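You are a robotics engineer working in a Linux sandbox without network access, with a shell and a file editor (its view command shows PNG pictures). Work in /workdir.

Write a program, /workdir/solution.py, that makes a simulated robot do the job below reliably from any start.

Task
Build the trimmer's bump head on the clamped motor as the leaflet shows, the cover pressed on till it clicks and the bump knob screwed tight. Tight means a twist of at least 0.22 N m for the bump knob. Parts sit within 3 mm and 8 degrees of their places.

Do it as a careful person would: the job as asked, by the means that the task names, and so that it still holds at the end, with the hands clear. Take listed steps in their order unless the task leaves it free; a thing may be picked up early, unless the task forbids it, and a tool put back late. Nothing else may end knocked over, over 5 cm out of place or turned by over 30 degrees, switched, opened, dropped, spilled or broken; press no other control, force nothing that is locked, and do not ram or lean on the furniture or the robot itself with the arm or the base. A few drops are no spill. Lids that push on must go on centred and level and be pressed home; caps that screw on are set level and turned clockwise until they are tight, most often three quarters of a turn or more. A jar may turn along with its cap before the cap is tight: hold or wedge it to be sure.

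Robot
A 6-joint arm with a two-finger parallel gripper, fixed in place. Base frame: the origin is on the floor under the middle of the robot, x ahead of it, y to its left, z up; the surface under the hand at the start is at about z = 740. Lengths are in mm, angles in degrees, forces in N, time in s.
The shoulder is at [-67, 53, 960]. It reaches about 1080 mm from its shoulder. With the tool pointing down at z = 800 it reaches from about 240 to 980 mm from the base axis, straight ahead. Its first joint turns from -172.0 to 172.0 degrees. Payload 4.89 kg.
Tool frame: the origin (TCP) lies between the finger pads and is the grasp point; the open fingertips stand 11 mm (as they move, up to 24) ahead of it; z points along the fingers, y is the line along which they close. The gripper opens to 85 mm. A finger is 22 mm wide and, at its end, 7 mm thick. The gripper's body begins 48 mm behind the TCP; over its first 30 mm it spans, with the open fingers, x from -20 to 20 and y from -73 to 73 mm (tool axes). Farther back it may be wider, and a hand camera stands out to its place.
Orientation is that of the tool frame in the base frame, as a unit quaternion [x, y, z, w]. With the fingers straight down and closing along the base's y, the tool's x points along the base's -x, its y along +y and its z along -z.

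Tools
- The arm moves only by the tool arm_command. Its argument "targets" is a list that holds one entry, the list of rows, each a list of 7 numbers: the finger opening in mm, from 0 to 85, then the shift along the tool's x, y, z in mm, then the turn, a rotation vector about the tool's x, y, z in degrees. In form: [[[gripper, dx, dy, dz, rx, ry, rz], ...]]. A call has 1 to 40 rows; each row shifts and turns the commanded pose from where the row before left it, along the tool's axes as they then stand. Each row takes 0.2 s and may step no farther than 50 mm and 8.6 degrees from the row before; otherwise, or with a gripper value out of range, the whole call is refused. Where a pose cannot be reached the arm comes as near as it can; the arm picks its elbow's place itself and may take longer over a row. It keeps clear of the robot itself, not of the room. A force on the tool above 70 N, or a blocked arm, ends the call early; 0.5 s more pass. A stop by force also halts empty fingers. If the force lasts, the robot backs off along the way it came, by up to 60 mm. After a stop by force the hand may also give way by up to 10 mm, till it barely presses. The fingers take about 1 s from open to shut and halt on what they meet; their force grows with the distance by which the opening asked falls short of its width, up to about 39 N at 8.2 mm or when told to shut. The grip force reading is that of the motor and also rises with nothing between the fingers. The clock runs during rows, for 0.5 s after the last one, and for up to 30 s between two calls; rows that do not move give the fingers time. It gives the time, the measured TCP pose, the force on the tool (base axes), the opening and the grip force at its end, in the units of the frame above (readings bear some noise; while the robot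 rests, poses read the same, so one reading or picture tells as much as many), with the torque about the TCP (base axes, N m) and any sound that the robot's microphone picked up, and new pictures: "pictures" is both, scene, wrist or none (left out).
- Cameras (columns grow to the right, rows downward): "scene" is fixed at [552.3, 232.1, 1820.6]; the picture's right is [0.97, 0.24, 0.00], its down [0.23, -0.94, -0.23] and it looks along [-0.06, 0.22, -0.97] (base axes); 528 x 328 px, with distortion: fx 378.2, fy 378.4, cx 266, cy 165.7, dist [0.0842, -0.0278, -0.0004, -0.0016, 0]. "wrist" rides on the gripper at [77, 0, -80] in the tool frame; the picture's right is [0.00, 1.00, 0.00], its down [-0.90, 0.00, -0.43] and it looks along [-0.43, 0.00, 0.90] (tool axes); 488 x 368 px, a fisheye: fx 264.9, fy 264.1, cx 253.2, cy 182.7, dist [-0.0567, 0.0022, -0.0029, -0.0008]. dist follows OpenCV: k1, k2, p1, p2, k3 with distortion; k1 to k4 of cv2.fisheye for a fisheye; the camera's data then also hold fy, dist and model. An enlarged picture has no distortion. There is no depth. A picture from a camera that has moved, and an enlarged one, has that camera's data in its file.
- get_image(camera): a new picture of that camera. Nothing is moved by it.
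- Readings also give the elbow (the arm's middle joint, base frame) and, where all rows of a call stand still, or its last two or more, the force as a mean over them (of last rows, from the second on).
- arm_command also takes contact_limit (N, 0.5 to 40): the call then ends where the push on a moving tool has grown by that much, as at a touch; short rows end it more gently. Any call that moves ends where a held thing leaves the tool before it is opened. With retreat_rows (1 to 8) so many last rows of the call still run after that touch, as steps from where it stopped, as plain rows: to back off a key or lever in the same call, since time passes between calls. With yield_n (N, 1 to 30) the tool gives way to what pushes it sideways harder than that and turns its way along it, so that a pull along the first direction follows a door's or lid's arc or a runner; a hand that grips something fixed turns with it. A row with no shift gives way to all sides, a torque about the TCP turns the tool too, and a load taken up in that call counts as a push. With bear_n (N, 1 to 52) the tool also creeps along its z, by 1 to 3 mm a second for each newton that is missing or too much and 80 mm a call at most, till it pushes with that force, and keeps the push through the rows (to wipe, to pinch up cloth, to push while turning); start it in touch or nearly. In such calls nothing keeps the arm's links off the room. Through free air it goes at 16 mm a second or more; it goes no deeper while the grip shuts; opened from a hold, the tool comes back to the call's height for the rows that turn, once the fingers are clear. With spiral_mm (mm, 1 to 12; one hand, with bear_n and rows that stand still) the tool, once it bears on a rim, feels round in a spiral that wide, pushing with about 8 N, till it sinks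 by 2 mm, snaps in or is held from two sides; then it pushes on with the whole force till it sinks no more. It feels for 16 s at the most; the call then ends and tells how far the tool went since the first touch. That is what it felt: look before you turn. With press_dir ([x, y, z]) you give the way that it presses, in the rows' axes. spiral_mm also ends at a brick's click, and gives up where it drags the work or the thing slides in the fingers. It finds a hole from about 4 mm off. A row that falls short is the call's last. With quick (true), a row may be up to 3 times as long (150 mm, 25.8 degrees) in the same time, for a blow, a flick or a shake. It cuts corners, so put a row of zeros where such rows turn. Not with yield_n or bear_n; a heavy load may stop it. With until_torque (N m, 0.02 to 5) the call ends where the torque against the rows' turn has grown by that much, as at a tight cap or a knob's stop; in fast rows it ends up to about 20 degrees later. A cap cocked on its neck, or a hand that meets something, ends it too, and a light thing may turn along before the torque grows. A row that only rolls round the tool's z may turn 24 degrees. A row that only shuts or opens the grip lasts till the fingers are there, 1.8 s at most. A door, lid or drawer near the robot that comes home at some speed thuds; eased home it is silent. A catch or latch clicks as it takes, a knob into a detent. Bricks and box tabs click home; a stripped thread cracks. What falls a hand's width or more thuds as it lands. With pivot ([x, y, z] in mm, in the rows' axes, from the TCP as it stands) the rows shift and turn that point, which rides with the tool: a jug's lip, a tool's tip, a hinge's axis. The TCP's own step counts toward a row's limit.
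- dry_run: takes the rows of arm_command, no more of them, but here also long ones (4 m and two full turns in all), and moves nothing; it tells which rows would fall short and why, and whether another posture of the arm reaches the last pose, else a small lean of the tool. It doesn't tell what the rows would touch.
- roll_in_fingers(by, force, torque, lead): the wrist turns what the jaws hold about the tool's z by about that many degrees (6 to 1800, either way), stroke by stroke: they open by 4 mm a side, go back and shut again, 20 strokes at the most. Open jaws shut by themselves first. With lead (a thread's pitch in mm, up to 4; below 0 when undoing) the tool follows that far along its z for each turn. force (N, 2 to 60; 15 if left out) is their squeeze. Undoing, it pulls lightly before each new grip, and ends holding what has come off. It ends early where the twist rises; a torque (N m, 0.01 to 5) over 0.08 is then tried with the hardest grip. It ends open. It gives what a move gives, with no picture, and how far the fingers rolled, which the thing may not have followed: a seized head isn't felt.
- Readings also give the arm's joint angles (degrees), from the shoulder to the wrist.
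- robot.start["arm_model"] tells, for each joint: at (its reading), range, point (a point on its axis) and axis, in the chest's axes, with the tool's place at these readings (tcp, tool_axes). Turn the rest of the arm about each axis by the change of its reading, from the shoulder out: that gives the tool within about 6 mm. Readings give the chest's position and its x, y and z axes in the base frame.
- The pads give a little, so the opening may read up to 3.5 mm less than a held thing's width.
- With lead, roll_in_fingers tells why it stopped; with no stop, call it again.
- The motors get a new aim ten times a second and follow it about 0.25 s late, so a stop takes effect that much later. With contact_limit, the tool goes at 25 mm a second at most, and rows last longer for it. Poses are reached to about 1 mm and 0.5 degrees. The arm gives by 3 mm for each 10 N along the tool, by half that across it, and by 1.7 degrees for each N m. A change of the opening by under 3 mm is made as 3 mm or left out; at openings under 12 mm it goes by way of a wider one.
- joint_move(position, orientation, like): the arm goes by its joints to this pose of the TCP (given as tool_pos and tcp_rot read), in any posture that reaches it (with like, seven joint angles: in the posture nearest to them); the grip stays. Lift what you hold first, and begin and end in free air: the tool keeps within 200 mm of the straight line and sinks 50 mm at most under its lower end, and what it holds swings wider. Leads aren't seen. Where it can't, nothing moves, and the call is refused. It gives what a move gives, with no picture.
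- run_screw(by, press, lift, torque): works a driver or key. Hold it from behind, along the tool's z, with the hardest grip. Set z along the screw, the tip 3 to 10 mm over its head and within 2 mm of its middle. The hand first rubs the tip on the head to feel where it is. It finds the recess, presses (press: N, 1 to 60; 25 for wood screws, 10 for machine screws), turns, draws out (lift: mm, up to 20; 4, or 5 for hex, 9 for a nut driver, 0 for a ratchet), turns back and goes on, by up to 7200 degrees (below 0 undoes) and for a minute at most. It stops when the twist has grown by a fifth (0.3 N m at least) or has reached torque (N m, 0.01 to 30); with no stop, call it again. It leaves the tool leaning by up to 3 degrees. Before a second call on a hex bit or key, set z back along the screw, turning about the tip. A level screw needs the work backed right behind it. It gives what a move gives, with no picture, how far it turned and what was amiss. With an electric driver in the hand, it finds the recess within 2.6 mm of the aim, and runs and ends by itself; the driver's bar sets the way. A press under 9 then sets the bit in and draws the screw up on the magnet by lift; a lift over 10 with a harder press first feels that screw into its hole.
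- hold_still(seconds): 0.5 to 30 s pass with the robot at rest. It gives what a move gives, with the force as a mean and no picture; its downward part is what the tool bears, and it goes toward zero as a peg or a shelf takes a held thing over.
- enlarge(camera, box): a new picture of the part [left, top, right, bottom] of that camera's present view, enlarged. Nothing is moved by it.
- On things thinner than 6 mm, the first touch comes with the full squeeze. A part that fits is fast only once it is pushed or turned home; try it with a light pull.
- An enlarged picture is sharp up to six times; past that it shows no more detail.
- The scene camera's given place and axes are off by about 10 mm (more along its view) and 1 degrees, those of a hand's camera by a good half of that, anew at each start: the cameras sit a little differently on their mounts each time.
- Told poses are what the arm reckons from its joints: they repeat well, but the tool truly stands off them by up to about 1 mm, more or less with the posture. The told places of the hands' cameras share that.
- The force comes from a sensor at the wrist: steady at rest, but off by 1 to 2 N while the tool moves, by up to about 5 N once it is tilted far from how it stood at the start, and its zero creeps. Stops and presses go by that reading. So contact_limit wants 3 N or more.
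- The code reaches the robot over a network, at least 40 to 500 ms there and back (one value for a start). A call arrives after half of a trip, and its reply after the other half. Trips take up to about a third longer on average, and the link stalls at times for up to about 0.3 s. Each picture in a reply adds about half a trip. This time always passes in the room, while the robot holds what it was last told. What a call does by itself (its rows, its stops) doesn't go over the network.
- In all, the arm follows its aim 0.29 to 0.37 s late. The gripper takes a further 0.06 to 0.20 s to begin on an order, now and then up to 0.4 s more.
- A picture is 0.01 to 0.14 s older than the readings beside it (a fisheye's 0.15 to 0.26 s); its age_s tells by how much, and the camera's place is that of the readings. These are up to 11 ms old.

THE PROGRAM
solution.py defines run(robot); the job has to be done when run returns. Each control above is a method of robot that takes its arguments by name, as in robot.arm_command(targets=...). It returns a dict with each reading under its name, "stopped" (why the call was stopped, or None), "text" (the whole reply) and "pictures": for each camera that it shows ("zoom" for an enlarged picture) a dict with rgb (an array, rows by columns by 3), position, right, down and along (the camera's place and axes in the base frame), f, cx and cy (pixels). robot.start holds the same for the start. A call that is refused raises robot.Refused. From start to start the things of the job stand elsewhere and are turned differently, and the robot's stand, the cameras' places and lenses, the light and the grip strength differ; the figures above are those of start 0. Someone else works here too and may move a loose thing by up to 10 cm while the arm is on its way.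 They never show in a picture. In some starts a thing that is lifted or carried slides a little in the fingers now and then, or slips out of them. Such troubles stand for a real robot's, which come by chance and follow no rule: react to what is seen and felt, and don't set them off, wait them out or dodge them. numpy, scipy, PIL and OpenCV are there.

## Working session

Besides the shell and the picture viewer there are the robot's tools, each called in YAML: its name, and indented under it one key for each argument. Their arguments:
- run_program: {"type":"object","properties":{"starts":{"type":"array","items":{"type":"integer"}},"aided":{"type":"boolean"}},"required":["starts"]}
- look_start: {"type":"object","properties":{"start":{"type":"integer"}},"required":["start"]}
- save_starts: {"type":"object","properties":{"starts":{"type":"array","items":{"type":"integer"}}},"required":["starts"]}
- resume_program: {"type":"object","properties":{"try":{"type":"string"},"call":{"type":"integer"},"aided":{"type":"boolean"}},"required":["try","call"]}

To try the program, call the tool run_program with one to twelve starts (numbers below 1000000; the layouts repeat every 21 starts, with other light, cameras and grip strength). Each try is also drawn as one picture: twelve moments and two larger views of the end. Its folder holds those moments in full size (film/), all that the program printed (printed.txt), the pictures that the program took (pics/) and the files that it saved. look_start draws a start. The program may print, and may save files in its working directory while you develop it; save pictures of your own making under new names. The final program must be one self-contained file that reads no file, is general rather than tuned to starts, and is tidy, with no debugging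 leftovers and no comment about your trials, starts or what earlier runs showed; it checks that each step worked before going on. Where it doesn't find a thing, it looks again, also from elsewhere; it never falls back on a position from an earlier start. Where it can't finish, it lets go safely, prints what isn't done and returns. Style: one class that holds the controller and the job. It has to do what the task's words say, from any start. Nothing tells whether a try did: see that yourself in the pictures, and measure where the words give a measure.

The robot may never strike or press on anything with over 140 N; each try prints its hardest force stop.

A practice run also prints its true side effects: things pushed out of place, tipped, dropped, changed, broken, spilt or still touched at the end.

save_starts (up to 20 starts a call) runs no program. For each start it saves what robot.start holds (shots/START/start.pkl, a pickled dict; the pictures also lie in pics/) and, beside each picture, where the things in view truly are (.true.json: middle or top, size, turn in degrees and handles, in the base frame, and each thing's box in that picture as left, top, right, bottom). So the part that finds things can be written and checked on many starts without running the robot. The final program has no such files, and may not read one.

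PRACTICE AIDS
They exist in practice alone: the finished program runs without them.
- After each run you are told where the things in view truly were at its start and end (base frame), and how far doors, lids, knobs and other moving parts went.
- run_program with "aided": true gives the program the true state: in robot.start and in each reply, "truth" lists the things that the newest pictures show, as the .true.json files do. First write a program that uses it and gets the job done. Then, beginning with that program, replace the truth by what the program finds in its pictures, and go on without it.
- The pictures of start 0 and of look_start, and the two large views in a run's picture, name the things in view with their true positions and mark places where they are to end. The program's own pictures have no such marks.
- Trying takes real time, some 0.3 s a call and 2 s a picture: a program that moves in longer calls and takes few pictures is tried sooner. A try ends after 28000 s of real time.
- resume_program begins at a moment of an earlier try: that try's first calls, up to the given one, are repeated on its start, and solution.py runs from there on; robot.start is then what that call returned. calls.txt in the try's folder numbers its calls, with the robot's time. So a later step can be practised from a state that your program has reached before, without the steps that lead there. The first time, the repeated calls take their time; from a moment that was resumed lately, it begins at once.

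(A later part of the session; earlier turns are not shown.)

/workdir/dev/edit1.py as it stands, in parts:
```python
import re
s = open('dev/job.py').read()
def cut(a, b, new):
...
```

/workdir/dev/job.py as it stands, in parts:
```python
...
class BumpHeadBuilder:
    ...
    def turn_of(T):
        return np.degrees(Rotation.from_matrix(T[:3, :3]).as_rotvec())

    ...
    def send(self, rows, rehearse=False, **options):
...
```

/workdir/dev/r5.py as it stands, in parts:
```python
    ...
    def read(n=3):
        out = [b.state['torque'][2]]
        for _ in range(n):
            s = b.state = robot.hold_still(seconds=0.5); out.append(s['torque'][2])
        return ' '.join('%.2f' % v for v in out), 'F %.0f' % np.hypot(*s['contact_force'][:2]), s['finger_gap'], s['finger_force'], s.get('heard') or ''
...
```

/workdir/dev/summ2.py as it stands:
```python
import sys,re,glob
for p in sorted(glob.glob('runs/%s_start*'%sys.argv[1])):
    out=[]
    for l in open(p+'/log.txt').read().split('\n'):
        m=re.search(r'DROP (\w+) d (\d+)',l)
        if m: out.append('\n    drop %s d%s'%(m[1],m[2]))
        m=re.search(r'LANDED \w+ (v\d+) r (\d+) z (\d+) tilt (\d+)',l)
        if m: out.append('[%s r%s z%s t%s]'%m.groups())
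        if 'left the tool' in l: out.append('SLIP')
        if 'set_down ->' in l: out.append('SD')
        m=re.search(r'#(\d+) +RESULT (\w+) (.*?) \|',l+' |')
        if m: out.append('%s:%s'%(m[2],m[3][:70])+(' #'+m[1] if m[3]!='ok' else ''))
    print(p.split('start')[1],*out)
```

run_program:
  starts: [128,129,130,131,132,133,134,135,136,137,138,139]
  aided: true

```text
start 128: the program ran to its end; ended at 0 s after 0 calls; force stops 0; side effects: none; picture: runs/034_start128/film.png
truly, at the start (base frame, mm): spool housing middle [553.0, 590.0, 758.0], turned -31.0 degrees; line eyelet middle [804.0, 367.0, 748.0], turned 127.0 degrees; line eyelet middle [842.0, 499.0, 748.0], turned -98.0 degrees; coil spring middle [673.0, 375.0, 751.0], turned -128.0 degrees; thrust collar middle [702.0, 592.0, 744.0], turned -145.0 degrees; wound spool middle [725.0, 209.0, 763.0], turned -133.0 degrees; housing cover middle [420.0, 692.0, 749.0], turned 156.0 degrees; bump knob middle [827.0, 297.0, 753.0], turned 97.0 degrees
truly, at the end (base frame, mm): spool housing middle [553.0, 590.0, 758.0], turned -31.0 degrees; line eyelet middle [804.0, 367.0, 748.0], turned 127.0 degrees; line eyelet middle [842.0, 499.0, 748.0], turned -98.0 degrees; coil spring middle [673.0, 375.0, 751.0], turned -128.0 degrees; thrust collar middle [702.0, 592.0, 744.0], turned -145.0 degrees; wound spool middle [725.0, 209.0, 763.0], turned -133.0 degrees; housing cover middle [420.0, 692.0, 749.0], turned 156.0 degrees; bump knob middle [827.0, 297.0, 753.0], turned 97.0 degrees
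Traceback (most recent call last):
  File "solution.py", line 1412, in run
    b.build()
    ~~~~~~~^^
  File "solution.py", line 1393, in build
    self.prepare()
    ~~~~~~~~~~~~^^
  File "solution.py", line 736, in prepare
    view = self.find_motor()
  File "solution.py", line 692, in find_motor
    middle = self.park(side)
  File "solution.py", line 686, in park
    self.lift(max(1.0, TRAVEL - self.tool[2, 3]))
    ~~~~~~~~~^^^^^^^^^^^^^^^^^^^^^^^^^^^^^^^^^^^^
  File "solution.py", line 337, in lift
    return self.move(self.raised(self.tool, height), step, **options)
           ~~~~~~~~~^^^^^^^^^^^^^^^^^^^^^^^^^^^^^^^^^^^^^^^^^^^^^^^^^
  File "solution.py", line 334, in move
    return self.follow(self.path(self.tool, goal, step), **options)
           ~~~~~~~~~~~^^^^^^^^^^^^^^^^^^^^^^^^^^^^^^^^^^^^^^^^^^^^^
  File "solution.py", line 1367, in follow
    if not (self.held and self.drops and self.tag == 'hover' and len(path) > 3): return super().follow(path, **o)
                                                                                        ~~~~~~~~~~~~~~^^^^^^^^^^^
  File "solution.py", line 331, in follow
    return self.send([[*s[:3, 3], *self.turn_of(s)] for s in steps], max(T[2, 2] for T in path) > -0.8, **options)
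           ~~~~~~~~~^^^^^^^^^^^^^^^^^^^^^^^^^^^^^^^^^^^^^^^^^^^^^^^^^^^^^^^^^^^^^^^^^^^^^^^^^^^^^^^^^^^^^^^^^^^^^^
TypeError: Dev.send() takes 2 positional arguments but 3 were given

start 129: the program ran to its end; ended at 0 s after 0 calls; force stops 0; side effects: none; picture: runs/034_start129/film.png
truly, at the start (base frame, mm): spool housing middle [466.0, 467.0, 758.0], turned -151.0 degrees; line eyelet middle [498.0, 332.0, 748.0], turned -72.0 degrees; line eyelet middle [663.0, 553.0, 748.0], turned -68.0 degrees; coil spring middle [989.0, 238.0, 751.0], turned 27.0 degrees; thrust collar middle [926.0, 325.0, 744.0], turned -25.0 degrees; wound spool middle [705.0, 160.0, 763.0], turned -155.0 degrees; housing cover middle [394.0, 704.0, 749.0], turned -139.0 degrees; bump knob middle [603.0, 352.0, 753.0], turned -127.0 degrees
truly, at the end (base frame, mm): spool housing middle [466.0, 467.0, 758.0], turned -151.0 degrees; line eyelet middle [498.0, 332.0, 748.0], turned -72.0 degrees; line eyelet middle [663.0, 553.0, 748.0], turned -68.0 degrees; coil spring middle [989.0, 238.0, 751.0], turned 27.0 degrees; thrust collar middle [926.0, 325.0, 744.0], turned -25.0 degrees; wound spool middle [705.0, 160.0, 763.0], turned -155.0 degrees; housing cover middle [394.0, 704.0, 749.0], turned -139.0 degrees; bump knob middle [603.0, 352.0, 753.0], turned -127.0 degrees
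Traceback (most recent call last):
  File "solution.py", line 1412, in run
    b.build()
    ~~~~~~~^^
  File "solution.py", line 1393, in build
    self.prepare()
    ~~~~~~~~~~~~^^
  File "solution.py", line 736, in prepare
    view = self.find_motor()
  File "solution.py", line 692, in find_motor
    middle = self.park(side)
  File "solution.py", line 686, in park
    self.lift(max(1.0, TRAVEL - self.tool[2, 3]))
    ~~~~~~~~~^^^^^^^^^^^^^^^^^^^^^^^^^^^^^^^^^^^^
  File "solution.py", line 337, in lift
    return self.move(self.raised(self.tool, height), step, **options)
           ~~~~~~~~~^^^^^^^^^^^^^^^^^^^^^^^^^^^^^^^^^^^^^^^^^^^^^^^^^
  File "solution.py", line 334, in move
    return self.follow(self.path(self.tool, goal, step), **options)
           ~~~~~~~~~~~^^^^^^^^^^^^^^^^^^^^^^^^^^^^^^^^^^^^^^^^^^^^^
  File "solution.py", line 1367, in follow
    if not (self.held and self.drops and self.tag == 'hover' and len(path) > 3): return super().follow(path, **o)
                                                                                        ~~~~~~~~~~~~~~^^^^^^^^^^^
  File "solution.py", line 331, in follow
    return self.send([[*s[:3, 3], *self.turn_of(s)] for s in steps], max(T[2, 2] for T in path) > -0.8, **options)
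           ~~~~~~~~~^^^^^^^^^^^^^^^^^^^^^^^^^^^^^^^^^^^^^^^^^^^^^^^^^^^^^^^^^^^^^^^^^^^^^^^^^^^^^^^^^^^^^^^^^^^^^^
TypeError: Dev.send() takes 2 positional arguments but 3 were given

start 130: the program ran to its end; ended at 0 s after 0 calls; force stops 0; side effects: none; picture: runs/034_start130/film.png
truly, at the start (base frame, mm): spool housing middle [486.0, 277.0, 758.0], turned -27.0 degrees; line eyelet middle [617.0, 568.0, 748.0], turned -163.0 degrees; line eyelet middle [623.0, 496.0, 748.0], turned -63.0 degrees; coil spring middle [588.0, 234.0, 751.0], turned 166.0 degrees; thrust collar middle [781.0, 390.0, 744.0], turned 54.0 degrees; wound spool middle [696.0, 124.0, 763.0], turned -168.0 degrees; housing cover middle [498.0, 525.0, 749.0], turned 154.0 degrees; bump knob middle [951.0, 262.0, 753.0], turned 78.0 degrees
truly, at the end (base frame, mm): spool housing middle [486.0, 277.0, 758.0], turned -27.0 degrees; line eyelet middle [617.0, 568.0, 748.0], turned -163.0 degrees; line eyelet middle [623.0, 496.0, 748.0], turned -63.0 degrees; coil spring middle [588.0, 234.0, 751.0], turned 166.0 degrees; thrust collar middle [781.0, 390.0, 744.0], turned 54.0 degrees; wound spool middle [696.0, 124.0, 763.0], turned -168.0 degrees; housing cover middle [498.0, 525.0, 749.0], turned 154.0 degrees; bump knob middle [951.0, 262.0, 753.0], turned 78.0 degrees
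Traceback (most recent call last):
  File "solution.py", line 1412, in run
    b.build()
    ~~~~~~~^^
  File "solution.py", line 1393, in build
    self.prepare()
    ~~~~~~~~~~~~^^
  File "solution.py", line 736, in prepare
    view = self.find_motor()
  File "solution.py", line 692, in find_motor
    middle = self.park(side)
  File "solution.py", line 686, in park
    self.lift(max(1.0, TRAVEL - self.tool[2, 3]))
    ~~~~~~~~~^^^^^^^^^^^^^^^^^^^^^^^^^^^^^^^^^^^^
  File "solution.py", line 337, in lift
    return self.move(self.raised(self.tool, height), step, **options)
           ~~~~~~~~~^^^^^^^^^^^^^^^^^^^^^^^^^^^^^^^^^^^^^^^^^^^^^^^^^
  File "solution.py", line 334, in move
    return self.follow(self.path(self.tool, goal, step), **options)
           ~~~~~~~~~~~^^^^^^^^^^^^^^^^^^^^^^^^^^^^^^^^^^^^^^^^^^^^^
  File "solution.py", line 1367, in follow
    if not (self.held and self.drops and self.tag == 'hover' and len(path) > 3): return super().follow(path, **o)
                                                                                        ~~~~~~~~~~~~~~^^^^^^^^^^^
  File "solution.py", line 331, in follow
    return self.send([[*s[:3, 3], *self.turn_of(s)] for s in steps], max(T[2, 2] for T in path) > -0.8, **options)
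           ~~~~~~~~~^^^^^^^^^^^^^^^^^^^^^^^^^^^^^^^^^^^^^^^^^^^^^^^^^^^^^^^^^^^^^^^^^^^^^^^^^^^^^^^^^^^^^^^^^^^^^^
TypeError: Dev.send() takes 2 positional arguments but 3 were given

start 131: the program ran to its end; ended at 0 s after 0 calls; force stops 0; side effects: none; picture: runs/034_start131/film.png
truly, at the start (base frame, mm): spool housing middle [504.0, 465.0, 758.0], turned -52.0 degrees; line eyelet middle [569.0, 669.0, 748.0], turned -138.0 degrees; line eyelet middle [533.0, 609.0, 748.0], turned 12.0 degrees; coil spring middle [728.0, 500.0, 751.0], turned 163.0 degrees; thrust collar middle [765.0, 327.0, 744.0], turned -111.0 degrees; wound spool middle [629.0, 350.0, 763.0], turned 71.0 degrees; housing cover middle [385.0, 730.0, 749.0], turned -54.0 degrees; bump knob middle [694.0, 418.0, 753.0], turned 148.0 degrees
truly, at the end (base frame, mm): spool housing middle [504.0, 465.0, 758.0], turned -52.0 degrees; line eyelet middle [569.0, 669.0, 748.0], turned -138.0 degrees; line eyelet middle [533.0, 609.0, 748.0], turned 12.0 degrees; coil spring middle [728.0, 500.0, 751.0], turned 163.0 degrees; thrust collar middle [765.0, 327.0, 744.0], turned -111.0 degrees; wound spool middle [629.0, 350.0, 763.0], turned 71.0 degrees; housing cover middle [385.0, 730.0, 749.0], turned -54.0 degrees; bump knob middle [694.0, 418.0, 753.0], turned 148.0 degrees
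Traceback (most recent call last):
  File "solution.py", line 1412, in run
    b.build()
    ~~~~~~~^^
  File "solution.py", line 1393, in build
    self.prepare()
    ~~~~~~~~~~~~^^
  File "solution.py", line 736, in prepare
    view = self.find_motor()
  File "solution.py", line 692, in find_motor
    middle = self.park(side)
  File "solution.py", line 686, in park
    self.lift(max(1.0, TRAVEL - self.tool[2, 3]))
    ~~~~~~~~~^^^^^^^^^^^^^^^^^^^^^^^^^^^^^^^^^^^^
  File "solution.py", line 337, in lift
    return self.move(self.raised(self.tool, height), step, **options)
           ~~~~~~~~~^^^^^^^^^^^^^^^^^^^^^^^^^^^^^^^^^^^^^^^^^^^^^^^^^
  File "solution.py", line 334, in move
    return self.follow(self.path(self.tool, goal, step), **options)
           ~~~~~~~~~~~^^^^^^^^^^^^^^^^^^^^^^^^^^^^^^^^^^^^^^^^^^^^^
  File "solution.py", line 1367, in follow
    if not (self.held and self.drops and self.tag == 'hover' and len(path) > 3): return super().follow(path, **o)
                                                                                        ~~~~~~~~~~~~~~^^^^^^^^^^^
  File "solution.py", line 331, in follow
    return self.send([[*s[:3, 3], *self.turn_of(s)] for s in steps], max(T[2, 2] for T in path) > -0.8, **options)
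           ~~~~~~~~~^^^^^^^^^^^^^^^^^^^^^^^^^^^^^^^^^^^^^^^^^^^^^^^^^^^^^^^^^^^^^^^^^^^^^^^^^^^^^^^^^^^^^^^^^^^^^^
TypeError: Dev.send() takes 2 positional arguments but 3 were given

start 132: the program ran to its end; ended at 0 s after 0 calls; force stops 0; side effects: none; picture: runs/034_start132/film.png
truly, at the start (base frame, mm): spool housing middle [560.0, -421.0, 758.0], turned -22.0 degrees; line eyelet middle [745.0, -533.0, 748.0], turned -46.0 degrees; line eyelet middle [653.0, -509.0, 748.0], turned 88.0 degrees; coil spring middle [294.0, -574.0, 751.0], turned -28.0 degrees; thrust collar middle [493.0, -636.0, 744.0], turned -56.0 degrees; wound spool middle [444.0, -342.0, 763.0], turned 15.0 degrees; housing cover middle [582.0, -223.0, 749.0], turned 136.0 degrees; bump knob middle [383.0, -633.0, 753.0], turned 150.0 degrees
truly, at the end (base frame, mm): spool housing middle [560.0, -421.0, 758.0], turned -22.0 degrees; line eyelet middle [745.0, -533.0, 748.0], turned -46.0 degrees; line eyelet middle [653.0, -509.0, 748.0], turned 88.0 degrees; coil spring middle [294.0, -574.0, 751.0], turned -28.0 degrees; thrust collar middle [493.0, -636.0, 744.0], turned -56.0 degrees; wound spool middle [444.0, -342.0, 763.0], turned 15.0 degrees; housing cover middle [582.0, -223.0, 749.0], turned 136.0 degrees; bump knob middle [383.0, -633.0, 753.0], turned 150.0 degrees
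Traceback (most recent call last):
  File "solution.py", line 1412, in run
    b.build()
    ~~~~~~~^^
  File "solution.py", line 1393, in build
    self.prepare()
    ~~~~~~~~~~~~^^
  File "solution.py", line 736, in prepare
    view = self.find_motor()
  File "solution.py", line 692, in find_motor
    middle = self.park(side)
  File "solution.py", line 686, in park
    self.lift(max(1.0, TRAVEL - self.tool[2, 3]))
    ~~~~~~~~~^^^^^^^^^^^^^^^^^^^^^^^^^^^^^^^^^^^^
  File "solution.py", line 337, in lift
    return self.move(self.raised(self.tool, height), step, **options)
           ~~~~~~~~~^^^^^^^^^^^^^^^^^^^^^^^^^^^^^^^^^^^^^^^^^^^^^^^^^
  File "solution.py", line 334, in move
    return self.follow(self.path(self.tool, goal, step), **options)
           ~~~~~~~~~~~^^^^^^^^^^^^^^^^^^^^^^^^^^^^^^^^^^^^^^^^^^^^^
  File "solution.py", line 1367, in follow
    if not (self.held and self.drops and self.tag == 'hover' and len(path) > 3): return super().follow(path, **o)
                                                                                        ~~~~~~~~~~~~~~^^^^^^^^^^^
  File "solution.py", line 331, in follow
    return self.send([[*s[:3, 3], *self.turn_of(s)] for s in steps], max(T[2, 2] for T in path) > -0.8, **options)
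           ~~~~~~~~~^^^^^^^^^^^^^^^^^^^^^^^^^^^^^^^^^^^^^^^^^^^^^^^^^^^^^^^^^^^^^^^^^^^^^^^^^^^^^^^^^^^^^^^^^^^^^^
TypeError: Dev.send() takes 2 positional arguments but 3 were given

start 133: the program ran to its end; ended at 0 s after 0 calls; force stops 0; side effects: none; picture: runs/034_start133/film.png
truly, at the start (base frame, mm): spool housing middle [475.0, 490.0, 758.0], turned -4.0 degrees; line eyelet middle [615.0, 685.0, 748.0], turned 127.0 degrees; line eyelet middle [668.0, 640.0, 748.0], turned 60.0 degrees; coil spring middle [865.0, 318.0, 751.0], turned -55.0 degrees; thrust collar middle [623.0, 352.0, 744.0], turned -178.0 degrees; wound spool middle [859.0, 498.0, 763.0], turned -41.0 degrees; housing cover middle [552.0, 752.0, 749.0], turned 147.0 degrees; bump knob middle [652.0, 273.0, 753.0], turned 45.0 degrees
truly, at the end (base frame, mm): spool housing middle [475.0, 490.0, 758.0], turned -4.0 degrees; line eyelet middle [615.0, 685.0, 748.0], turned 127.0 degrees; line eyelet middle [668.0, 640.0, 748.0], turned 60.0 degrees; coil spring middle [865.0, 318.0, 751.0], turned -55.0 degrees; thrust collar middle [623.0, 352.0, 744.0], turned -178.0 degrees; wound spool middle [859.0, 498.0, 763.0], turned -41.0 degrees; housing cover middle [552.0, 752.0, 749.0], turned 147.0 degrees; bump knob middle [652.0, 273.0, 753.0], turned 45.0 degrees
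Traceback (most recent call last):
  File "solution.py", line 1412, in run
    b.build()
    ~~~~~~~^^
  File "solution.py", line 1393, in build
    self.prepare()
    ~~~~~~~~~~~~^^
  File "solution.py", line 736, in prepare
    view = self.find_motor()
  File "solution.py", line 692, in find_motor
    middle = self.park(side)
  File "solution.py", line 686, in park
    self.lift(max(1.0, TRAVEL - self.tool[2, 3]))
    ~~~~~~~~~^^^^^^^^^^^^^^^^^^^^^^^^^^^^^^^^^^^^
  File "solution.py", line 337, in lift
    return self.move(self.raised(self.tool, height), step, **options)
           ~~~~~~~~~^^^^^^^^^^^^^^^^^^^^^^^^^^^^^^^^^^^^^^^^^^^^^^^^^
  File "solution.py", line 334, in move
    return self.follow(self.path(self.tool, goal, step), **options)
           ~~~~~~~~~~~^^^^^^^^^^^^^^^^^^^^^^^^^^^^^^^^^^^^^^^^^^^^^
  File "solution.py", line 1367, in follow
    if not (self.held and self.drops and self.tag == 'hover' and len(path) > 3): return super().follow(path, **o)
                                                                                        ~~~~~~~~~~~~~~^^^^^^^^^^^
  File "solution.py", line 331, in follow
    return self.send([[*s[:3, 3], *self.turn_of(s)] for s in steps], max(T[2, 2] for T in path) > -0.8, **options)
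           ~~~~~~~~~^^^^^^^^^^^^^^^^^^^^^^^^^^^^^^^^^^^^^^^^^^^^^^^^^^^^^^^^^^^^^^^^^^^^^^^^^^^^^^^^^^^^^^^^^^^^^^
TypeError: Dev.send() takes 2 positional arguments but 3 were given

start 134: the program ran to its end; ended at 0 s after 0 calls; force stops 0; side effects: none; picture: runs/034_start134/film.png
truly, at the start (base frame, mm): spool housing middle [572.0, 637.0, 758.0], turned -32.0 degrees; line eyelet middle [633.0, 419.0, 748.0], turned 76.0 degrees; line eyelet middle [817.0, 530.0, 748.0], turned -169.0 degrees; coil spring middle [650.0, 596.0, 751.0], turned -43.0 degrees; thrust collar middle [846.0, 350.0, 744.0], turned -23.0 degrees; wound spool middle [744.0, 621.0, 763.0], turned -160.0 degrees; housing cover middle [415.0, 678.0, 749.0], turned -143.0 degrees; bump knob middle [755.0, 240.0, 753.0], turned 149.0 degrees
truly, at the end (base frame, mm): spool housing middle [572.0, 637.0, 758.0], turned -32.0 degrees; line eyelet middle [633.0, 419.0, 748.0], turned 76.0 degrees; line eyelet middle [817.0, 530.0, 748.0], turned -169.0 degrees; coil spring middle [650.0, 596.0, 751.0], turned -43.0 degrees; thrust collar middle [846.0, 350.0, 744.0], turned -23.0 degrees; wound spool middle [744.0, 621.0, 763.0], turned -160.0 degrees; housing cover middle [415.0, 678.0, 749.0], turned -143.0 degrees; bump knob middle [755.0, 240.0, 753.0], turned 149.0 degrees
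Traceback (most recent call last):
  File "solution.py", line 1412, in run
    b.build()
    ~~~~~~~^^
  File "solution.py", line 1393, in build
    self.prepare()
    ~~~~~~~~~~~~^^
  File "solution.py", line 736, in prepare
    view = self.find_motor()
  File "solution.py", line 692, in find_motor
    middle = self.park(side)
  File "solution.py", line 686, in park
    self.lift(max(1.0, TRAVEL - self.tool[2, 3]))
    ~~~~~~~~~^^^^^^^^^^^^^^^^^^^^^^^^^^^^^^^^^^^^
  File "solution.py", line 337, in lift
    return self.move(self.raised(self.tool, height), step, **options)
           ~~~~~~~~~^^^^^^^^^^^^^^^^^^^^^^^^^^^^^^^^^^^^^^^^^^^^^^^^^
  File "solution.py", line 334, in move
    return self.follow(self.path(self.tool, goal, step), **options)
           ~~~~~~~~~~~^^^^^^^^^^^^^^^^^^^^^^^^^^^^^^^^^^^^^^^^^^^^^
  File "solution.py", line 1367, in follow
    if not (self.held and self.drops and self.tag == 'hover' and len(path) > 3): return super().follow(path, **o)
                                                                                        ~~~~~~~~~~~~~~^^^^^^^^^^^
  File "solution.py", line 331, in follow
    return self.send([[*s[:3, 3], *self.turn_of(s)] for s in steps], max(T[2, 2] for T in path) > -0.8, **options)
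           ~~~~~~~~~^^^^^^^^^^^^^^^^^^^^^^^^^^^^^^^^^^^^^^^^^^^^^^^^^^^^^^^^^^^^^^^^^^^^^^^^^^^^^^^^^^^^^^^^^^^^^^
TypeError: Dev.send() takes 2 positional arguments but 3 were given

start 135: the program ran to its end; ended at 0 s after 0 calls; force stops 0; side effects: none; picture: runs/034_start135/film.png
truly, at the start (base frame, mm): spool housing middle [450.0, 383.0, 758.0], turned -139.0 degrees; line eyelet middle [540.0, 792.0, 748.0], turned -177.0 degrees; coil spring middle [703.0, 463.0, 751.0], turned 92.0 degrees; thrust collar middle [577.0, 275.0, 744.0], turned -175.0 degrees; wound spool middle [763.0, 557.0, 763.0], turned 58.0 degrees; housing cover middle [290.0, 646.0, 749.0], turned 81.0 degrees; bump knob middle [835.0, 180.0, 753.0], turned 135.0 degrees
truly, at the end (base frame, mm): spool housing middle [450.0, 383.0, 758.0], turned -139.0 degrees; line eyelet middle [540.0, 792.0, 748.0], turned -177.0 degrees; coil spring middle [703.0, 463.0, 751.0], turned 92.0 degrees; thrust collar middle [577.0, 275.0, 744.0], turned -175.0 degrees; wound spool middle [763.0, 557.0, 763.0], turned 58.0 degrees; housing cover middle [290.0, 646.0, 749.0], turned 81.0 degrees; bump knob middle [835.0, 180.0, 753.0], turned 135.0 degrees
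Traceback (most recent call last):
  File "solution.py", line 1412, in run
    b.build()
    ~~~~~~~^^
  File "solution.py", line 1393, in build
    self.prepare()
    ~~~~~~~~~~~~^^
  File "solution.py", line 736, in prepare
    view = self.find_motor()
  File "solution.py", line 692, in find_motor
    middle = self.park(side)
  File "solution.py", line 686, in park
    self.lift(max(1.0, TRAVEL - self.tool[2, 3]))
    ~~~~~~~~~^^^^^^^^^^^^^^^^^^^^^^^^^^^^^^^^^^^^
  File "solution.py", line 337, in lift
    return self.move(self.raised(self.tool, height), step, **options)
           ~~~~~~~~~^^^^^^^^^^^^^^^^^^^^^^^^^^^^^^^^^^^^^^^^^^^^^^^^^
  File "solution.py", line 334, in move
    return self.follow(self.path(self.tool, goal, step), **options)
           ~~~~~~~~~~~^^^^^^^^^^^^^^^^^^^^^^^^^^^^^^^^^^^^^^^^^^^^^
  File "solution.py", line 1367, in follow
    if not (self.held and self.drops and self.tag == 'hover' and len(path) > 3): return super().follow(path, **o)
                                                                                        ~~~~~~~~~~~~~~^^^^^^^^^^^
  File "solution.py", line 331, in follow
    return self.send([[*s[:3, 3], *self.turn_of(s)] for s in steps], max(T[2, 2] for T in path) > -0.8, **options)
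           ~~~~~~~~~^^^^^^^^^^^^^^^^^^^^^^^^^^^^^^^^^^^^^^^^^^^^^^^^^^^^^^^^^^^^^^^^^^^^^^^^^^^^^^^^^^^^^^^^^^^^^^
TypeError: Dev.send() takes 2 positional arguments but 3 were given

start 136: the program ran to its end; ended at 0 s after 0 calls; force stops 0; side effects: none; picture: runs/034_start136/film.png
truly, at the start (base frame, mm): spool housing middle [385.0, 431.0, 758.0], turned -166.0 degrees; line eyelet middle [449.0, 698.0, 748.0], turned -56.0 degrees; line eyelet middle [698.0, 582.0, 748.0], turned 66.0 degrees; coil spring middle [434.0, 616.0, 751.0], turned 156.0 degrees; thrust collar middle [563.0, 638.0, 744.0], turned -127.0 degrees; wound spool middle [677.0, 431.0, 763.0], turned 125.0 degrees; housing cover middle [302.0, 712.0, 749.0], turned 72.0 degrees; bump knob middle [777.0, 261.0, 753.0], turned -44.0 degrees
truly, at the end (base frame, mm): spool housing middle [385.0, 431.0, 758.0], turned -166.0 degrees; line eyelet middle [449.0, 698.0, 748.0], turned -56.0 degrees; line eyelet middle [698.0, 582.0, 748.0], turned 66.0 degrees; coil spring middle [434.0, 616.0, 751.0], turned 156.0 degrees; thrust collar middle [563.0, 638.0, 744.0], turned -127.0 degrees; wound spool middle [677.0, 431.0, 763.0], turned 125.0 degrees; housing cover middle [302.0, 712.0, 749.0], turned 72.0 degrees; bump knob middle [777.0, 261.0, 753.0], turned -44.0 degrees
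Traceback (most recent call last):
  File "solution.py", line 1412, in run
    b.build()
    ~~~~~~~^^
  File "solution.py", line 1393, in build
    self.prepare()
    ~~~~~~~~~~~~^^
  File "solution.py", line 736, in prepare
    view = self.find_motor()
  File "solution.py", line 692, in find_motor
    middle = self.park(side)
  File "solution.py", line 686, in park
    self.lift(max(1.0, TRAVEL - self.tool[2, 3]))
    ~~~~~~~~~^^^^^^^^^^^^^^^^^^^^^^^^^^^^^^^^^^^^
  File "solution.py", line 337, in lift
    return self.move(self.raised(self.tool, height), step, **options)
           ~~~~~~~~~^^^^^^^^^^^^^^^^^^^^^^^^^^^^^^^^^^^^^^^^^^^^^^^^^
  File "solution.py", line 334, in move
    return self.follow(self.path(self.tool, goal, step), **options)
           ~~~~~~~~~~~^^^^^^^^^^^^^^^^^^^^^^^^^^^^^^^^^^^^^^^^^^^^^
  File "solution.py", line 1367, in follow
    if not (self.held and self.drops and self.tag == 'hover' and len(path) > 3): return super().follow(path, **o)
                                                                                        ~~~~~~~~~~~~~~^^^^^^^^^^^
  File "solution.py", line 331, in follow
    return self.send([[*s[:3, 3], *self.turn_of(s)] for s in steps], max(T[2, 2] for T in path) > -0.8, **options)
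           ~~~~~~~~~^^^^^^^^^^^^^^^^^^^^^^^^^^^^^^^^^^^^^^^^^^^^^^^^^^^^^^^^^^^^^^^^^^^^^^^^^^^^^^^^^^^^^^^^^^^^^^
TypeError: Dev.send() takes 2 positional arguments but 3 were given

start 137: the program ran to its end; ended at 0 s after 0 calls; force stops 0; side effects: none; picture: runs/034_start137/film.png
truly, at the start (base frame, mm): spool housing middle [505.0, 637.0, 758.0], turned 172.0 degrees; line eyelet middle [756.0, 608.0, 748.0], turned -150.0 degrees; line eyelet middle [595.0, 414.0, 748.0], turned -41.0 degrees; coil spring middle [838.0, 237.0, 751.0], turned 122.0 degrees; thrust collar middle [592.0, 507.0, 744.0], turned 125.0 degrees; wound spool middle [818.0, 359.0, 763.0], turned -120.0 degrees; housing cover middle [414.0, 822.0, 749.0], turned -19.0 degrees; bump knob middle [766.0, 481.0, 753.0], turned 36.0 degrees
truly, at the end (base frame, mm): spool housing middle [505.0, 637.0, 758.0], turned 172.0 degrees; line eyelet middle [756.0, 608.0, 748.0], turned -150.0 degrees; line eyelet middle [595.0, 414.0, 748.0], turned -41.0 degrees; coil spring middle [838.0, 237.0, 751.0], turned 122.0 degrees; thrust collar middle [592.0, 507.0, 744.0], turned 125.0 degrees; wound spool middle [818.0, 359.0, 763.0], turned -120.0 degrees; housing cover middle [414.0, 822.0, 749.0], turned -19.0 degrees; bump knob middle [766.0, 481.0, 753.0], turned 36.0 degrees
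Traceback (most recent call last):
  File "solution.py", line 1412, in run
    b.build()
    ~~~~~~~^^
  File "solution.py", line 1393, in build
    self.prepare()
    ~~~~~~~~~~~~^^
  File "solution.py", line 736, in prepare
    view = self.find_motor()
  File "solution.py", line 692, in find_motor
    middle = self.park(side)
  File "solution.py", line 686, in park
    self.lift(max(1.0, TRAVEL - self.tool[2, 3]))
    ~~~~~~~~~^^^^^^^^^^^^^^^^^^^^^^^^^^^^^^^^^^^^
  File "solution.py", line 337, in lift
    return self.move(self.raised(self.tool, height), step, **options)
           ~~~~~~~~~^^^^^^^^^^^^^^^^^^^^^^^^^^^^^^^^^^^^^^^^^^^^^^^^^
  File "solution.py", line 334, in move
    return self.follow(self.path(self.tool, goal, step), **options)
           ~~~~~~~~~~~^^^^^^^^^^^^^^^^^^^^^^^^^^^^^^^^^^^^^^^^^^^^^
  File "solution.py", line 1367, in follow
    if not (self.held and self.drops and self.tag == 'hover' and len(path) > 3): return super().follow(path, **o)
                                                                                        ~~~~~~~~~~~~~~^^^^^^^^^^^
  File "solution.py", line 331, in follow
    return self.send([[*s[:3, 3], *self.turn_of(s)] for s in steps], max(T[2, 2] for T in path) > -0.8, **options)
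           ~~~~~~~~~^^^^^^^^^^^^^^^^^^^^^^^^^^^^^^^^^^^^^^^^^^^^^^^^^^^^^^^^^^^^^^^^^^^^^^^^^^^^^^^^^^^^^^^^^^^^^^
TypeError: Dev.send() takes 2 positional arguments but 3 were given

start 138: the program ran to its end; ended at 0 s after 0 calls; force stops 0; side effects: none; picture: runs/034_start138/film.png
truly, at the start (base frame, mm): spool housing middle [375.0, 431.0, 758.0], turned -20.0 degrees; line eyelet middle [295.0, 743.0, 748.0], turned 32.0 degrees; line eyelet middle [319.0, 786.0, 748.0], turned 54.0 degrees; coil spring middle [374.0, 784.0, 751.0], turned -62.0 degrees; thrust collar middle [626.0, 618.0, 744.0], turned -152.0 degrees; wound spool middle [751.0, 500.0, 763.0], turned 178.0 degrees; housing cover middle [102.0, 853.0, 749.0], turned -46.0 degrees; bump knob middle [629.0, 683.0, 753.0], turned 51.0 degrees
truly, at the end (base frame, mm): spool housing middle [375.0, 431.0, 758.0], turned -20.0 degrees; line eyelet middle [295.0, 743.0, 748.0], turned 32.0 degrees; line eyelet middle [319.0, 786.0, 748.0], turned 54.0 degrees; coil spring middle [374.0, 784.0, 751.0], turned -62.0 degrees; thrust collar middle [626.0, 618.0, 744.0], turned -152.0 degrees; wound spool middle [751.0, 500.0, 763.0], turned 178.0 degrees; housing cover middle [102.0, 853.0, 749.0], turned -46.0 degrees; bump knob middle [629.0, 683.0, 753.0], turned 51.0 degrees
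Traceback (most recent call last):
  File "solution.py", line 1412, in run
    b.build()
    ~~~~~~~^^
  File "solution.py", line 1393, in build
    self.prepare()
    ~~~~~~~~~~~~^^
  File "solution.py", line 736, in prepare
    view = self.find_motor()
  File "solution.py", line 692, in find_motor
    middle = self.park(side)
  File "solution.py", line 686, in park
    self.lift(max(1.0, TRAVEL - self.tool[2, 3]))
    ~~~~~~~~~^^^^^^^^^^^^^^^^^^^^^^^^^^^^^^^^^^^^
  File "solution.py", line 337, in lift
    return self.move(self.raised(self.tool, height), step, **options)
           ~~~~~~~~~^^^^^^^^^^^^^^^^^^^^^^^^^^^^^^^^^^^^^^^^^^^^^^^^^
  File "solution.py", line 334, in move
    return self.follow(self.path(self.tool, goal, step), **options)
           ~~~~~~~~~~~^^^^^^^^^^^^^^^^^^^^^^^^^^^^^^^^^^^^^^^^^^^^^
  File "solution.py", line 1367, in follow
    if not (self.held and self.drops and self.tag == 'hover' and len(path) > 3): return super().follow(path, **o)
                                                                                        ~~~~~~~~~~~~~~^^^^^^^^^^^
  File "solution.py", line 331, in follow
    return self.send([[*s[:3, 3], *self.turn_of(s)] for s in steps], max(T[2, 2] for T in path) > -0.8, **options)
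           ~~~~~~~~~^^^^^^^^^^^^^^^^^^^^^^^^^^^^^^^^^^^^^^^^^^^^^^^^^^^^^^^^^^^^^^^^^^^^^^^^^^^^^^^^^^^^^^^^^^^^^^
TypeError: Dev.send() takes 2 positional arguments but 3 were given

start 139: the program ran to its end; ended at 0 s after 0 calls; force stops 0; side effects: none; picture: runs/034_start139/film.png
truly, at the start (base frame, mm): spool housing middle [470.0, 675.0, 758.0], turned -52.0 degrees; line eyelet middle [615.0, 612.0, 748.0], turned 33.0 degrees; line eyelet middle [705.0, 388.0, 748.0], turned -170.0 degrees; coil spring middle [577.0, 646.0, 751.0], turned 150.0 degrees; thrust collar middle [455.0, 471.0, 744.0], turned -43.0 degrees; wound spool middle [805.0, 224.0, 763.0], turned -28.0 degrees; housing cover middle [298.0, 571.0, 749.0], turned -3.0 degrees; bump knob middle [792.0, 411.0, 753.0], turned -89.0 degrees
truly, at the end (base frame, mm): spool housing middle [470.0, 675.0, 758.0], turned -52.0 degrees; line eyelet middle [615.0, 612.0, 748.0], turned 33.0 degrees; line eyelet middle [705.0, 388.0, 748.0], turned -170.0 degrees; coil spring middle [577.0, 646.0, 751.0], turned 150.0 degrees; thrust collar middle [455.0, 471.0, 744.0], turned -43.0 degrees; wound spool middle [805.0, 224.0, 763.0], turned -28.0 degrees; housing cover middle [298.0, 571.0, 749.0], turned -3.0 degrees; bump knob middle [792.0, 411.0, 753.0], turned -89.0 degrees
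Traceback (most recent call last):
  File "solution.py", line 1412, in run
    b.build()
    ~~~~~~~^^
  File "solution.py", line 1393, in build
    self.prepare()
    ~~~~~~~~~~~~^^
  File "solution.py", line 736, in prepare
    view = self.find_motor()
  File "solution.py", line 692, in find_motor
    middle = self.park(side)
  File "solution.py", line 686, in park
    self.lift(max(1.0, TRAVEL - self.tool[2, 3]))
    ~~~~~~~~~^^^^^^^^^^^^^^^^^^^^^^^^^^^^^^^^^^^^
  File "solution.py", line 337, in lift
    return self.move(self.raised(self.tool, height), step, **options)
           ~~~~~~~~~^^^^^^^^^^^^^^^^^^^^^^^^^^^^^^^^^^^^^^^^^^^^^^^^^
  File "solution.py", line 334, in move
    return self.follow(self.path(self.tool, goal, step), **options)
           ~~~~~~~~~~~^^^^^^^^^^^^^^^^^^^^^^^^^^^^^^^^^^^^^^^^^^^^^
  File "solution.py", line 1367, in follow
    if not (self.held and self.drops and self.tag == 'hover' and len(path) > 3): return super().follow(path, **o)
                                                                                        ~~~~~~~~~~~~~~^^^^^^^^^^^
  File "solution.py", line 331, in follow
    return self.send([[*s[:3, 3], *self.turn_of(s)] for s in steps], max(T[2, 2] for T in path) > -0.8, **options)
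           ~~~~~~~~~^^^^^^^^^^^^^^^^^^^^^^^^^^^^^^^^^^^^^^^^^^^^^^^^^^^^^^^^^^^^^^^^^^^^^^^^^^^^^^^^^^^^^^^^^^^^^^
TypeError: Dev.send() takes 2 positional arguments but 3 were given
```

```bash
cd /workdir && python3 - <<'EOF'
p='dev/job.py'; s=open(p).read()
a="for s in steps], max(T[2, 2] for T in path) > -0.8, **options)"
assert a in s
s=s.replace('''        return self.send([[*s[:3, 3], *self.turn_of(s)] for s in steps], max(T[2, 2] for T in path) > -0.8, **options)
''','''        steep = max(T[2, 2] for T in path) > -0.8
        return self.send([[*s[:3, 3], *self.turn_of(s)] for s in steps], rehearse=steep, **options)
''')
open(p,'w').write(s)
EOF
cat dev/job.py dev/dbg3.py dev/drop2.py > solution.py && python3 -m pyflakes dev/job.py 2>/dev/null
```

```text
(no output)
```

run_program:
  starts: [128,129,130]
  aided: true

```text
start 128: the program ran to its end; ended at 1285 s after 869 calls; force stops 0; side effects: none; picture: runs/035_start128/film.png
truly, at the start (base frame, mm): spool housing middle [553.0, 590.0, 758.0], turned -31.0 degrees; line eyelet middle [804.0, 367.0, 748.0], turned 127.0 degrees; line eyelet middle [842.0, 499.0, 748.0], turned -98.0 degrees; coil spring middle [673.0, 375.0, 751.0], turned -128.0 degrees; thrust collar middle [702.0, 592.0, 744.0], turned -145.0 degrees; wound spool middle [725.0, 209.0, 763.0], turned -133.0 degrees; housing cover middle [420.0, 692.0, 749.0], turned 156.0 degrees; bump knob middle [827.0, 297.0, 753.0], turned 97.0 degrees
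truly, at the end (base frame, mm): spool housing middle [690.0, 477.0, 808.0], turned -46.0 degrees; line eyelet middle [722.0, 446.0, 810.0], turned 134.0 degrees; line eyelet middle [659.0, 509.0, 810.0], turned 135.0 degrees; wound spool middle [689.0, 477.0, 818.0], turned -118.0 degrees; housing cover middle [407.0, 558.0, 749.0], turned -34.0 degrees; bump knob middle [827.0, 297.0, 753.0], turned 97.0 degrees; trimmer harness box middle [389.0, 955.0, 770.0], turned -41.0 degrees
Trouble with the eyelet: let go.
Trouble with the spring: let go.
Trouble with the collar: let go.
Trouble with the cover: let go.
built 6 calls 870

start 129: the program ran to its end; ended at 861 s after 512 calls; force stops 0; side effects: none; picture: runs/035_start129/film.png
truly, at the start (base frame, mm): spool housing middle [466.0, 467.0, 758.0], turned -151.0 degrees; line eyelet middle [498.0, 332.0, 748.0], turned -72.0 degrees; line eyelet middle [663.0, 553.0, 748.0], turned -68.0 degrees; coil spring middle [989.0, 238.0, 751.0], turned 27.0 degrees; thrust collar middle [926.0, 325.0, 744.0], turned -25.0 degrees; wound spool middle [705.0, 160.0, 763.0], turned -155.0 degrees; housing cover middle [394.0, 704.0, 749.0], turned -139.0 degrees; bump knob middle [603.0, 352.0, 753.0], turned -127.0 degrees
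truly, at the end (base frame, mm): wound spool middle [654.0, 441.0, 818.0], turned -139.0 degrees; housing cover middle [655.0, 442.0, 830.0], turned 134.0 degrees; bump knob middle [603.0, 352.0, 753.0], turned -127.0 degrees; leaflet middle [790.0, 774.0, 873.0], turned -55.0 degrees
Trouble with the eyelet: let go.
Trouble with the spring: let go.
Trouble with the collar: let go.
Trouble with the cover: let go.
built 7 calls 512

start 130: the program ran to its end; ended at 901 s after 719 calls; force stops 0; side effects: none; picture: runs/035_start130/film.png
truly, at the start (base frame, mm): spool housing middle [486.0, 277.0, 758.0], turned -27.0 degrees; line eyelet middle [617.0, 568.0, 748.0], turned -163.0 degrees; line eyelet middle [623.0, 496.0, 748.0], turned -63.0 degrees; coil spring middle [588.0, 234.0, 751.0], turned 166.0 degrees; thrust collar middle [781.0, 390.0, 744.0], turned 54.0 degrees; wound spool middle [696.0, 124.0, 763.0], turned -168.0 degrees; housing cover middle [498.0, 525.0, 749.0], turned 154.0 degrees; bump knob middle [951.0, 262.0, 753.0], turned 78.0 degrees
truly, at the end (base frame, mm): 
Trouble with the eyelet: let go.
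Trouble with the eyelet: let go.
Trouble with the spring: let go.
Trouble with the collar: let go.
Trouble with the collar: the part slipped out of the fingers.
Trouble with the collar: there is no way to take hold of it.
Trouble with the collar: there is no way to take hold of it.
Trouble with the collar: the arm did not get where it was sent.
built 4 calls 720
```

```bash
cd /workdir && python3 dev/summ2.py 035 && echo == 128 && awk '/DROP cover/{f=1} f' runs/035_start128/log.txt | cut -c1-200 | head -50
```

```text
128 housing:ok 
    drop eyelet d53 [v28 r160 z9 t0] [v28 r121 z7 t90] eyelet:ok SD SD eyelet:ok 
    drop spring d34 [v170 r190 z12 t0] spring:ok 
    drop collar d23 [v180 r23 z59 t180] SD collar:ok spool:ok 
    drop cover d52 [v207 r147 z10 t180] SD SD SD SD cover:FAILED TimeoutError('call limit') #870
129 housing:ok eyelet:ok 
    drop eyelet d36 [v33 r45 z70 t0] [v33 r86 z8 t0] SD eyelet:ok 
    drop spring d25 [v46 r288 z10 t90] SD spring:ok 
    drop collar d18 [v59 r27 z58 t0] SD collar:ok spool:ok 
    drop cover d57 [v104 r63 z52 t70] cover:ok
130 housing:ok 
    drop eyelet d42 [v33 r30 z60 t90] [v33 r128 z8 t0] SD SD eyelet:ok 
    drop eyelet d43 [v65 r45 z70 t0] [v65 r92 z8 t0] SD eyelet:ok 
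    drop spring d18 [v78 r26 z64 t90] SD SD spring:ok 
    drop collar d31 [v115 r76 z4 t180] SLIP collar:FAILED TimeoutError('call limit') #720
== 128
 882.8 #586      DROP cover d 52 | z 897.4 gap 74.0
 885.9 #589      LANDED cover v207 r 147 z 10 tilt 180 [-146.  -18.] | z 988.5 gap 84.8
 890.3 #592        note take_stock cover v208 m 1.39 tilt 0 [568.0, 569.0, 749.0] true-est [5.2, 0.3, 0.2] tilt 180 yaw -37.0 | z 940.2 gap 84.8
 890.3 #593        note examine cover v209 m 1.68 tilt 179 [572.0, 570.0, 749.0] true-est [1.3, -0.9, 0.2] tilt 180 yaw -37.0 | z 940.2 gap 84.8
 890.3 #593    scan cover -> None | z 940.2 gap 84.8
 890.3 #593      grip cover twist -6 lean -40 room 48.3 proper False | z 940.2 gap 84.8
 904.3 #599        sight cover v210 m 1.14 moved [-2.5, -1.5, -0.2] tilt 179 true-est [3.8, 0.6, 0.2] tilt 180 yaw -37.0 | z 832.3 gap 48.1
 904.3 #599      grip cover twist 6 lean -39 room 48.7 proper False | z 832.3 gap 48.1
 912.4 #604        sight cover v211 m 1.08 moved [-0.6, -2.2, -0.1] tilt 178 true-est [4.4, 2.8, -0.2] tilt 180 yaw -37.0 | z 793.0 gap 48.1
      #608 ['stopped in row 9: touch'] [530.1, 571.9, 775.2] F [0.3, 1.8, 1.6] gap 48.1
 919.1 #610    pick -> False | z 834.2 gap 48.1
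 923.6 #614        note take_stock cover v212 m 1.40 tilt 0 [569.0, 569.0, 749.0] true-est [4.5, 0.6, 0.2] tilt 180 yaw -36.0 | z 940.5 gap 84.8
 923.6 #615        note examine cover v213 m 1.60 tilt 180 [572.0, 571.0, 749.0] true-est [1.6, -0.6, 0.3] tilt 180 yaw -36.0 | z 940.5 gap 84.8
 923.6 #615    scan cover -> None | z 940.5 gap 84.8
 923.6 #615      grip cover twist -6 lean -40 room 47.9 proper False | z 940.5 gap 84.8
 938.3 #621        sight cover v214 m 1.10 moved [-3.7, -0.8, 0.1] tilt 179 true-est [5.3, 0.2, -0.0] tilt 180 yaw -36.0 | z 832.4 gap 48.1
 938.3 #621      grip cover twist -6 lean -39 room 50.3 proper False | z 832.4 gap 48.1
 946.2 #626        sight cover v215 m 1.21 moved [3.7, 0.5, 0.0] tilt 180 true-est [1.6, -0.3, -0.1] tilt 180 yaw -36.0 | z 792.5 gap 48.1
 946.2 #626      grip cover twist -6 lean -40 room 48.1 proper False | z 792.5 gap 48.1
 948.1 #629        sight cover v216 m 1.11 moved [-3.5, -0.2, -0.2] tilt 179 true-est [5.1, -0.1, 0.3] tilt 180 yaw -36.0 | z 793.0 gap 48.1
 948.1 #629      grip cover twist -6 lean -39 room 50.2 proper False | z 793.0 gap 48.1
 950.0 #632        sight cover v217 m 1.23 moved [-0.3, -0.2, -0.3] tilt 179 true-est [5.4, 0.1, 0.3] tilt 180 yaw -36.0 | z 791.7 gap 48.1
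      #655 ['stopped in row 22: touch'] [464.8, 575.6, 799.6] F [1.2, -0.9, 1.6] gap 32.7
 991.3 #667        note examine cover v218 m 1.72 tilt 179 [546.0, 519.0, 749.0] true-est [1.4, -0.5, 0.1] tilt 180 yaw 20.0 | z 870.3 gap 84.8
 991.3 #667    set_down -> None | z 870.3 gap 84.8
 991.3 #667      grip cover twist -5 lean -40 room 47.2 proper False | z 870.3 gap 84.8
1005.5 #673        sight cover v219 m 1.17 moved [-2.4, -1.4, -0.1] tilt 178 true-est [3.8, 0.9, -0.1] tilt 180 yaw 20.0 | z 832.6 gap 48.1
1005.5 #673      grip cover twist 0 lean -40 room 17.0 proper False | z 832.6 gap 48.1
1013.5 #678        sight cover v220 m 0.90 moved [-0.8, -3.3, -0.1] tilt 178 true-est [4.5, 4.2, -0.6] tilt 180 yaw 20.0 | z 795.1 gap 48.1
1013.5 #678      grip cover twist 0 lean -40 room 18.6 proper False | z 795.1 gap 48.1
1015.4 #681        sight cover v221 m 1.06 moved [1.5, 0.9, -0.0] tilt 178 true-est [3.0, 3.3, -0.6] tilt 180 yaw 20.0 | z 795.6 gap 48.1
      #702 ['stopped in row 23: touch'] [435.8, 465.3, 791.3] F [3.2, 0.3, 1.3] gap 32.4
      #711 ['heard: thud'] [421.6, 488.3, 897.0] F [0.6, -0.6, -0.1] gap 44.0
1057.8 #714        note examine cover v222 m 1.43 tilt 176 [376.0, 560.0, 749.0] true-est [1.3, 2.3, 0.1] tilt 180 yaw -115.0 | z 870.0 gap 85.3
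1057.8 #714    set_down -> None | z 870.0 gap 85.3
1057.8 #714      grip cover twist 4 lean -41 room 64.3 proper False | z 870.0 gap 85.3
1071.8 #720        sight cover v223 m 1.10 moved [-1.7, -1.6, -0.1] tilt 177 true-est [3.0, 3.9, -1.1] tilt 180 yaw -115.0 | z 833.0 gap 48.1
1071.8 #720      grip cover twist 3 lean -40 room 63.3 proper False | z 833.0 gap 48.1
1079.4 #725        sight cover v224 m 0.97 moved [1.8, -0.4, -0.1] tilt 178 true-est [1.2, 4.2, -0.8] tilt 180 yaw -115.0 | z 797.6 gap 48.1
      #744 ['stopped in row 23: touch'] [437.1, 464.7, 790.5] F [3.6, 0.6, 0.9] gap 32.4
1121.5 #756        note examine cover v225 m 1.71 tilt 180 [378.0, 541.0, 748.0] true-est [0.9, -0.7, 0.7] tilt 180 yaw 143.0 | z 870.2 gap 85.3
1121.5 #756    set_down -> None | z 870.2 gap 85.3
1121.5 #756      grip cover twist -3 lean -40 room 81.5 proper False | z 870.2 gap 85.3
1136.1 #762        sight cover v226 m 1.23 moved [-2.8, -1.5, -0.2] tilt 179 true-est [3.7, 0.8, 0.4] tilt 180 yaw 143.0 | z 831.4 gap 48.3
1136.1 #762      grip cover twist -1 lean -40 room 53.2 proper False | z 831.4 gap 48.3
1144.3 #767        sight cover v227 m 1.18 moved [0.2, -0.7, -0.2] tilt 179 true-est [3.5, 1.5, 0.2] tilt 180 yaw 143.0 | z 793.0 gap 48.3
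      #792 ['stopped in row 22: touch'] [422.5, 479.6, 792.2] F [3.0, 0.0, 1.1] gap 32.7
1188.2 #804        note examine cover v228 m 1.68 tilt 180 [406.0, 558.0, 748.0] true-est [0.5, -0.5, 0.7] tilt 180 yaw -34.0 | z 869.7 gap 84.8
1188.2 #804    set_down -> None | z 869.7 gap 84.8
1188.2 #804      grip cover twist -1 lean -40 room 97.7 proper False | z 869.7 gap 84.8
```

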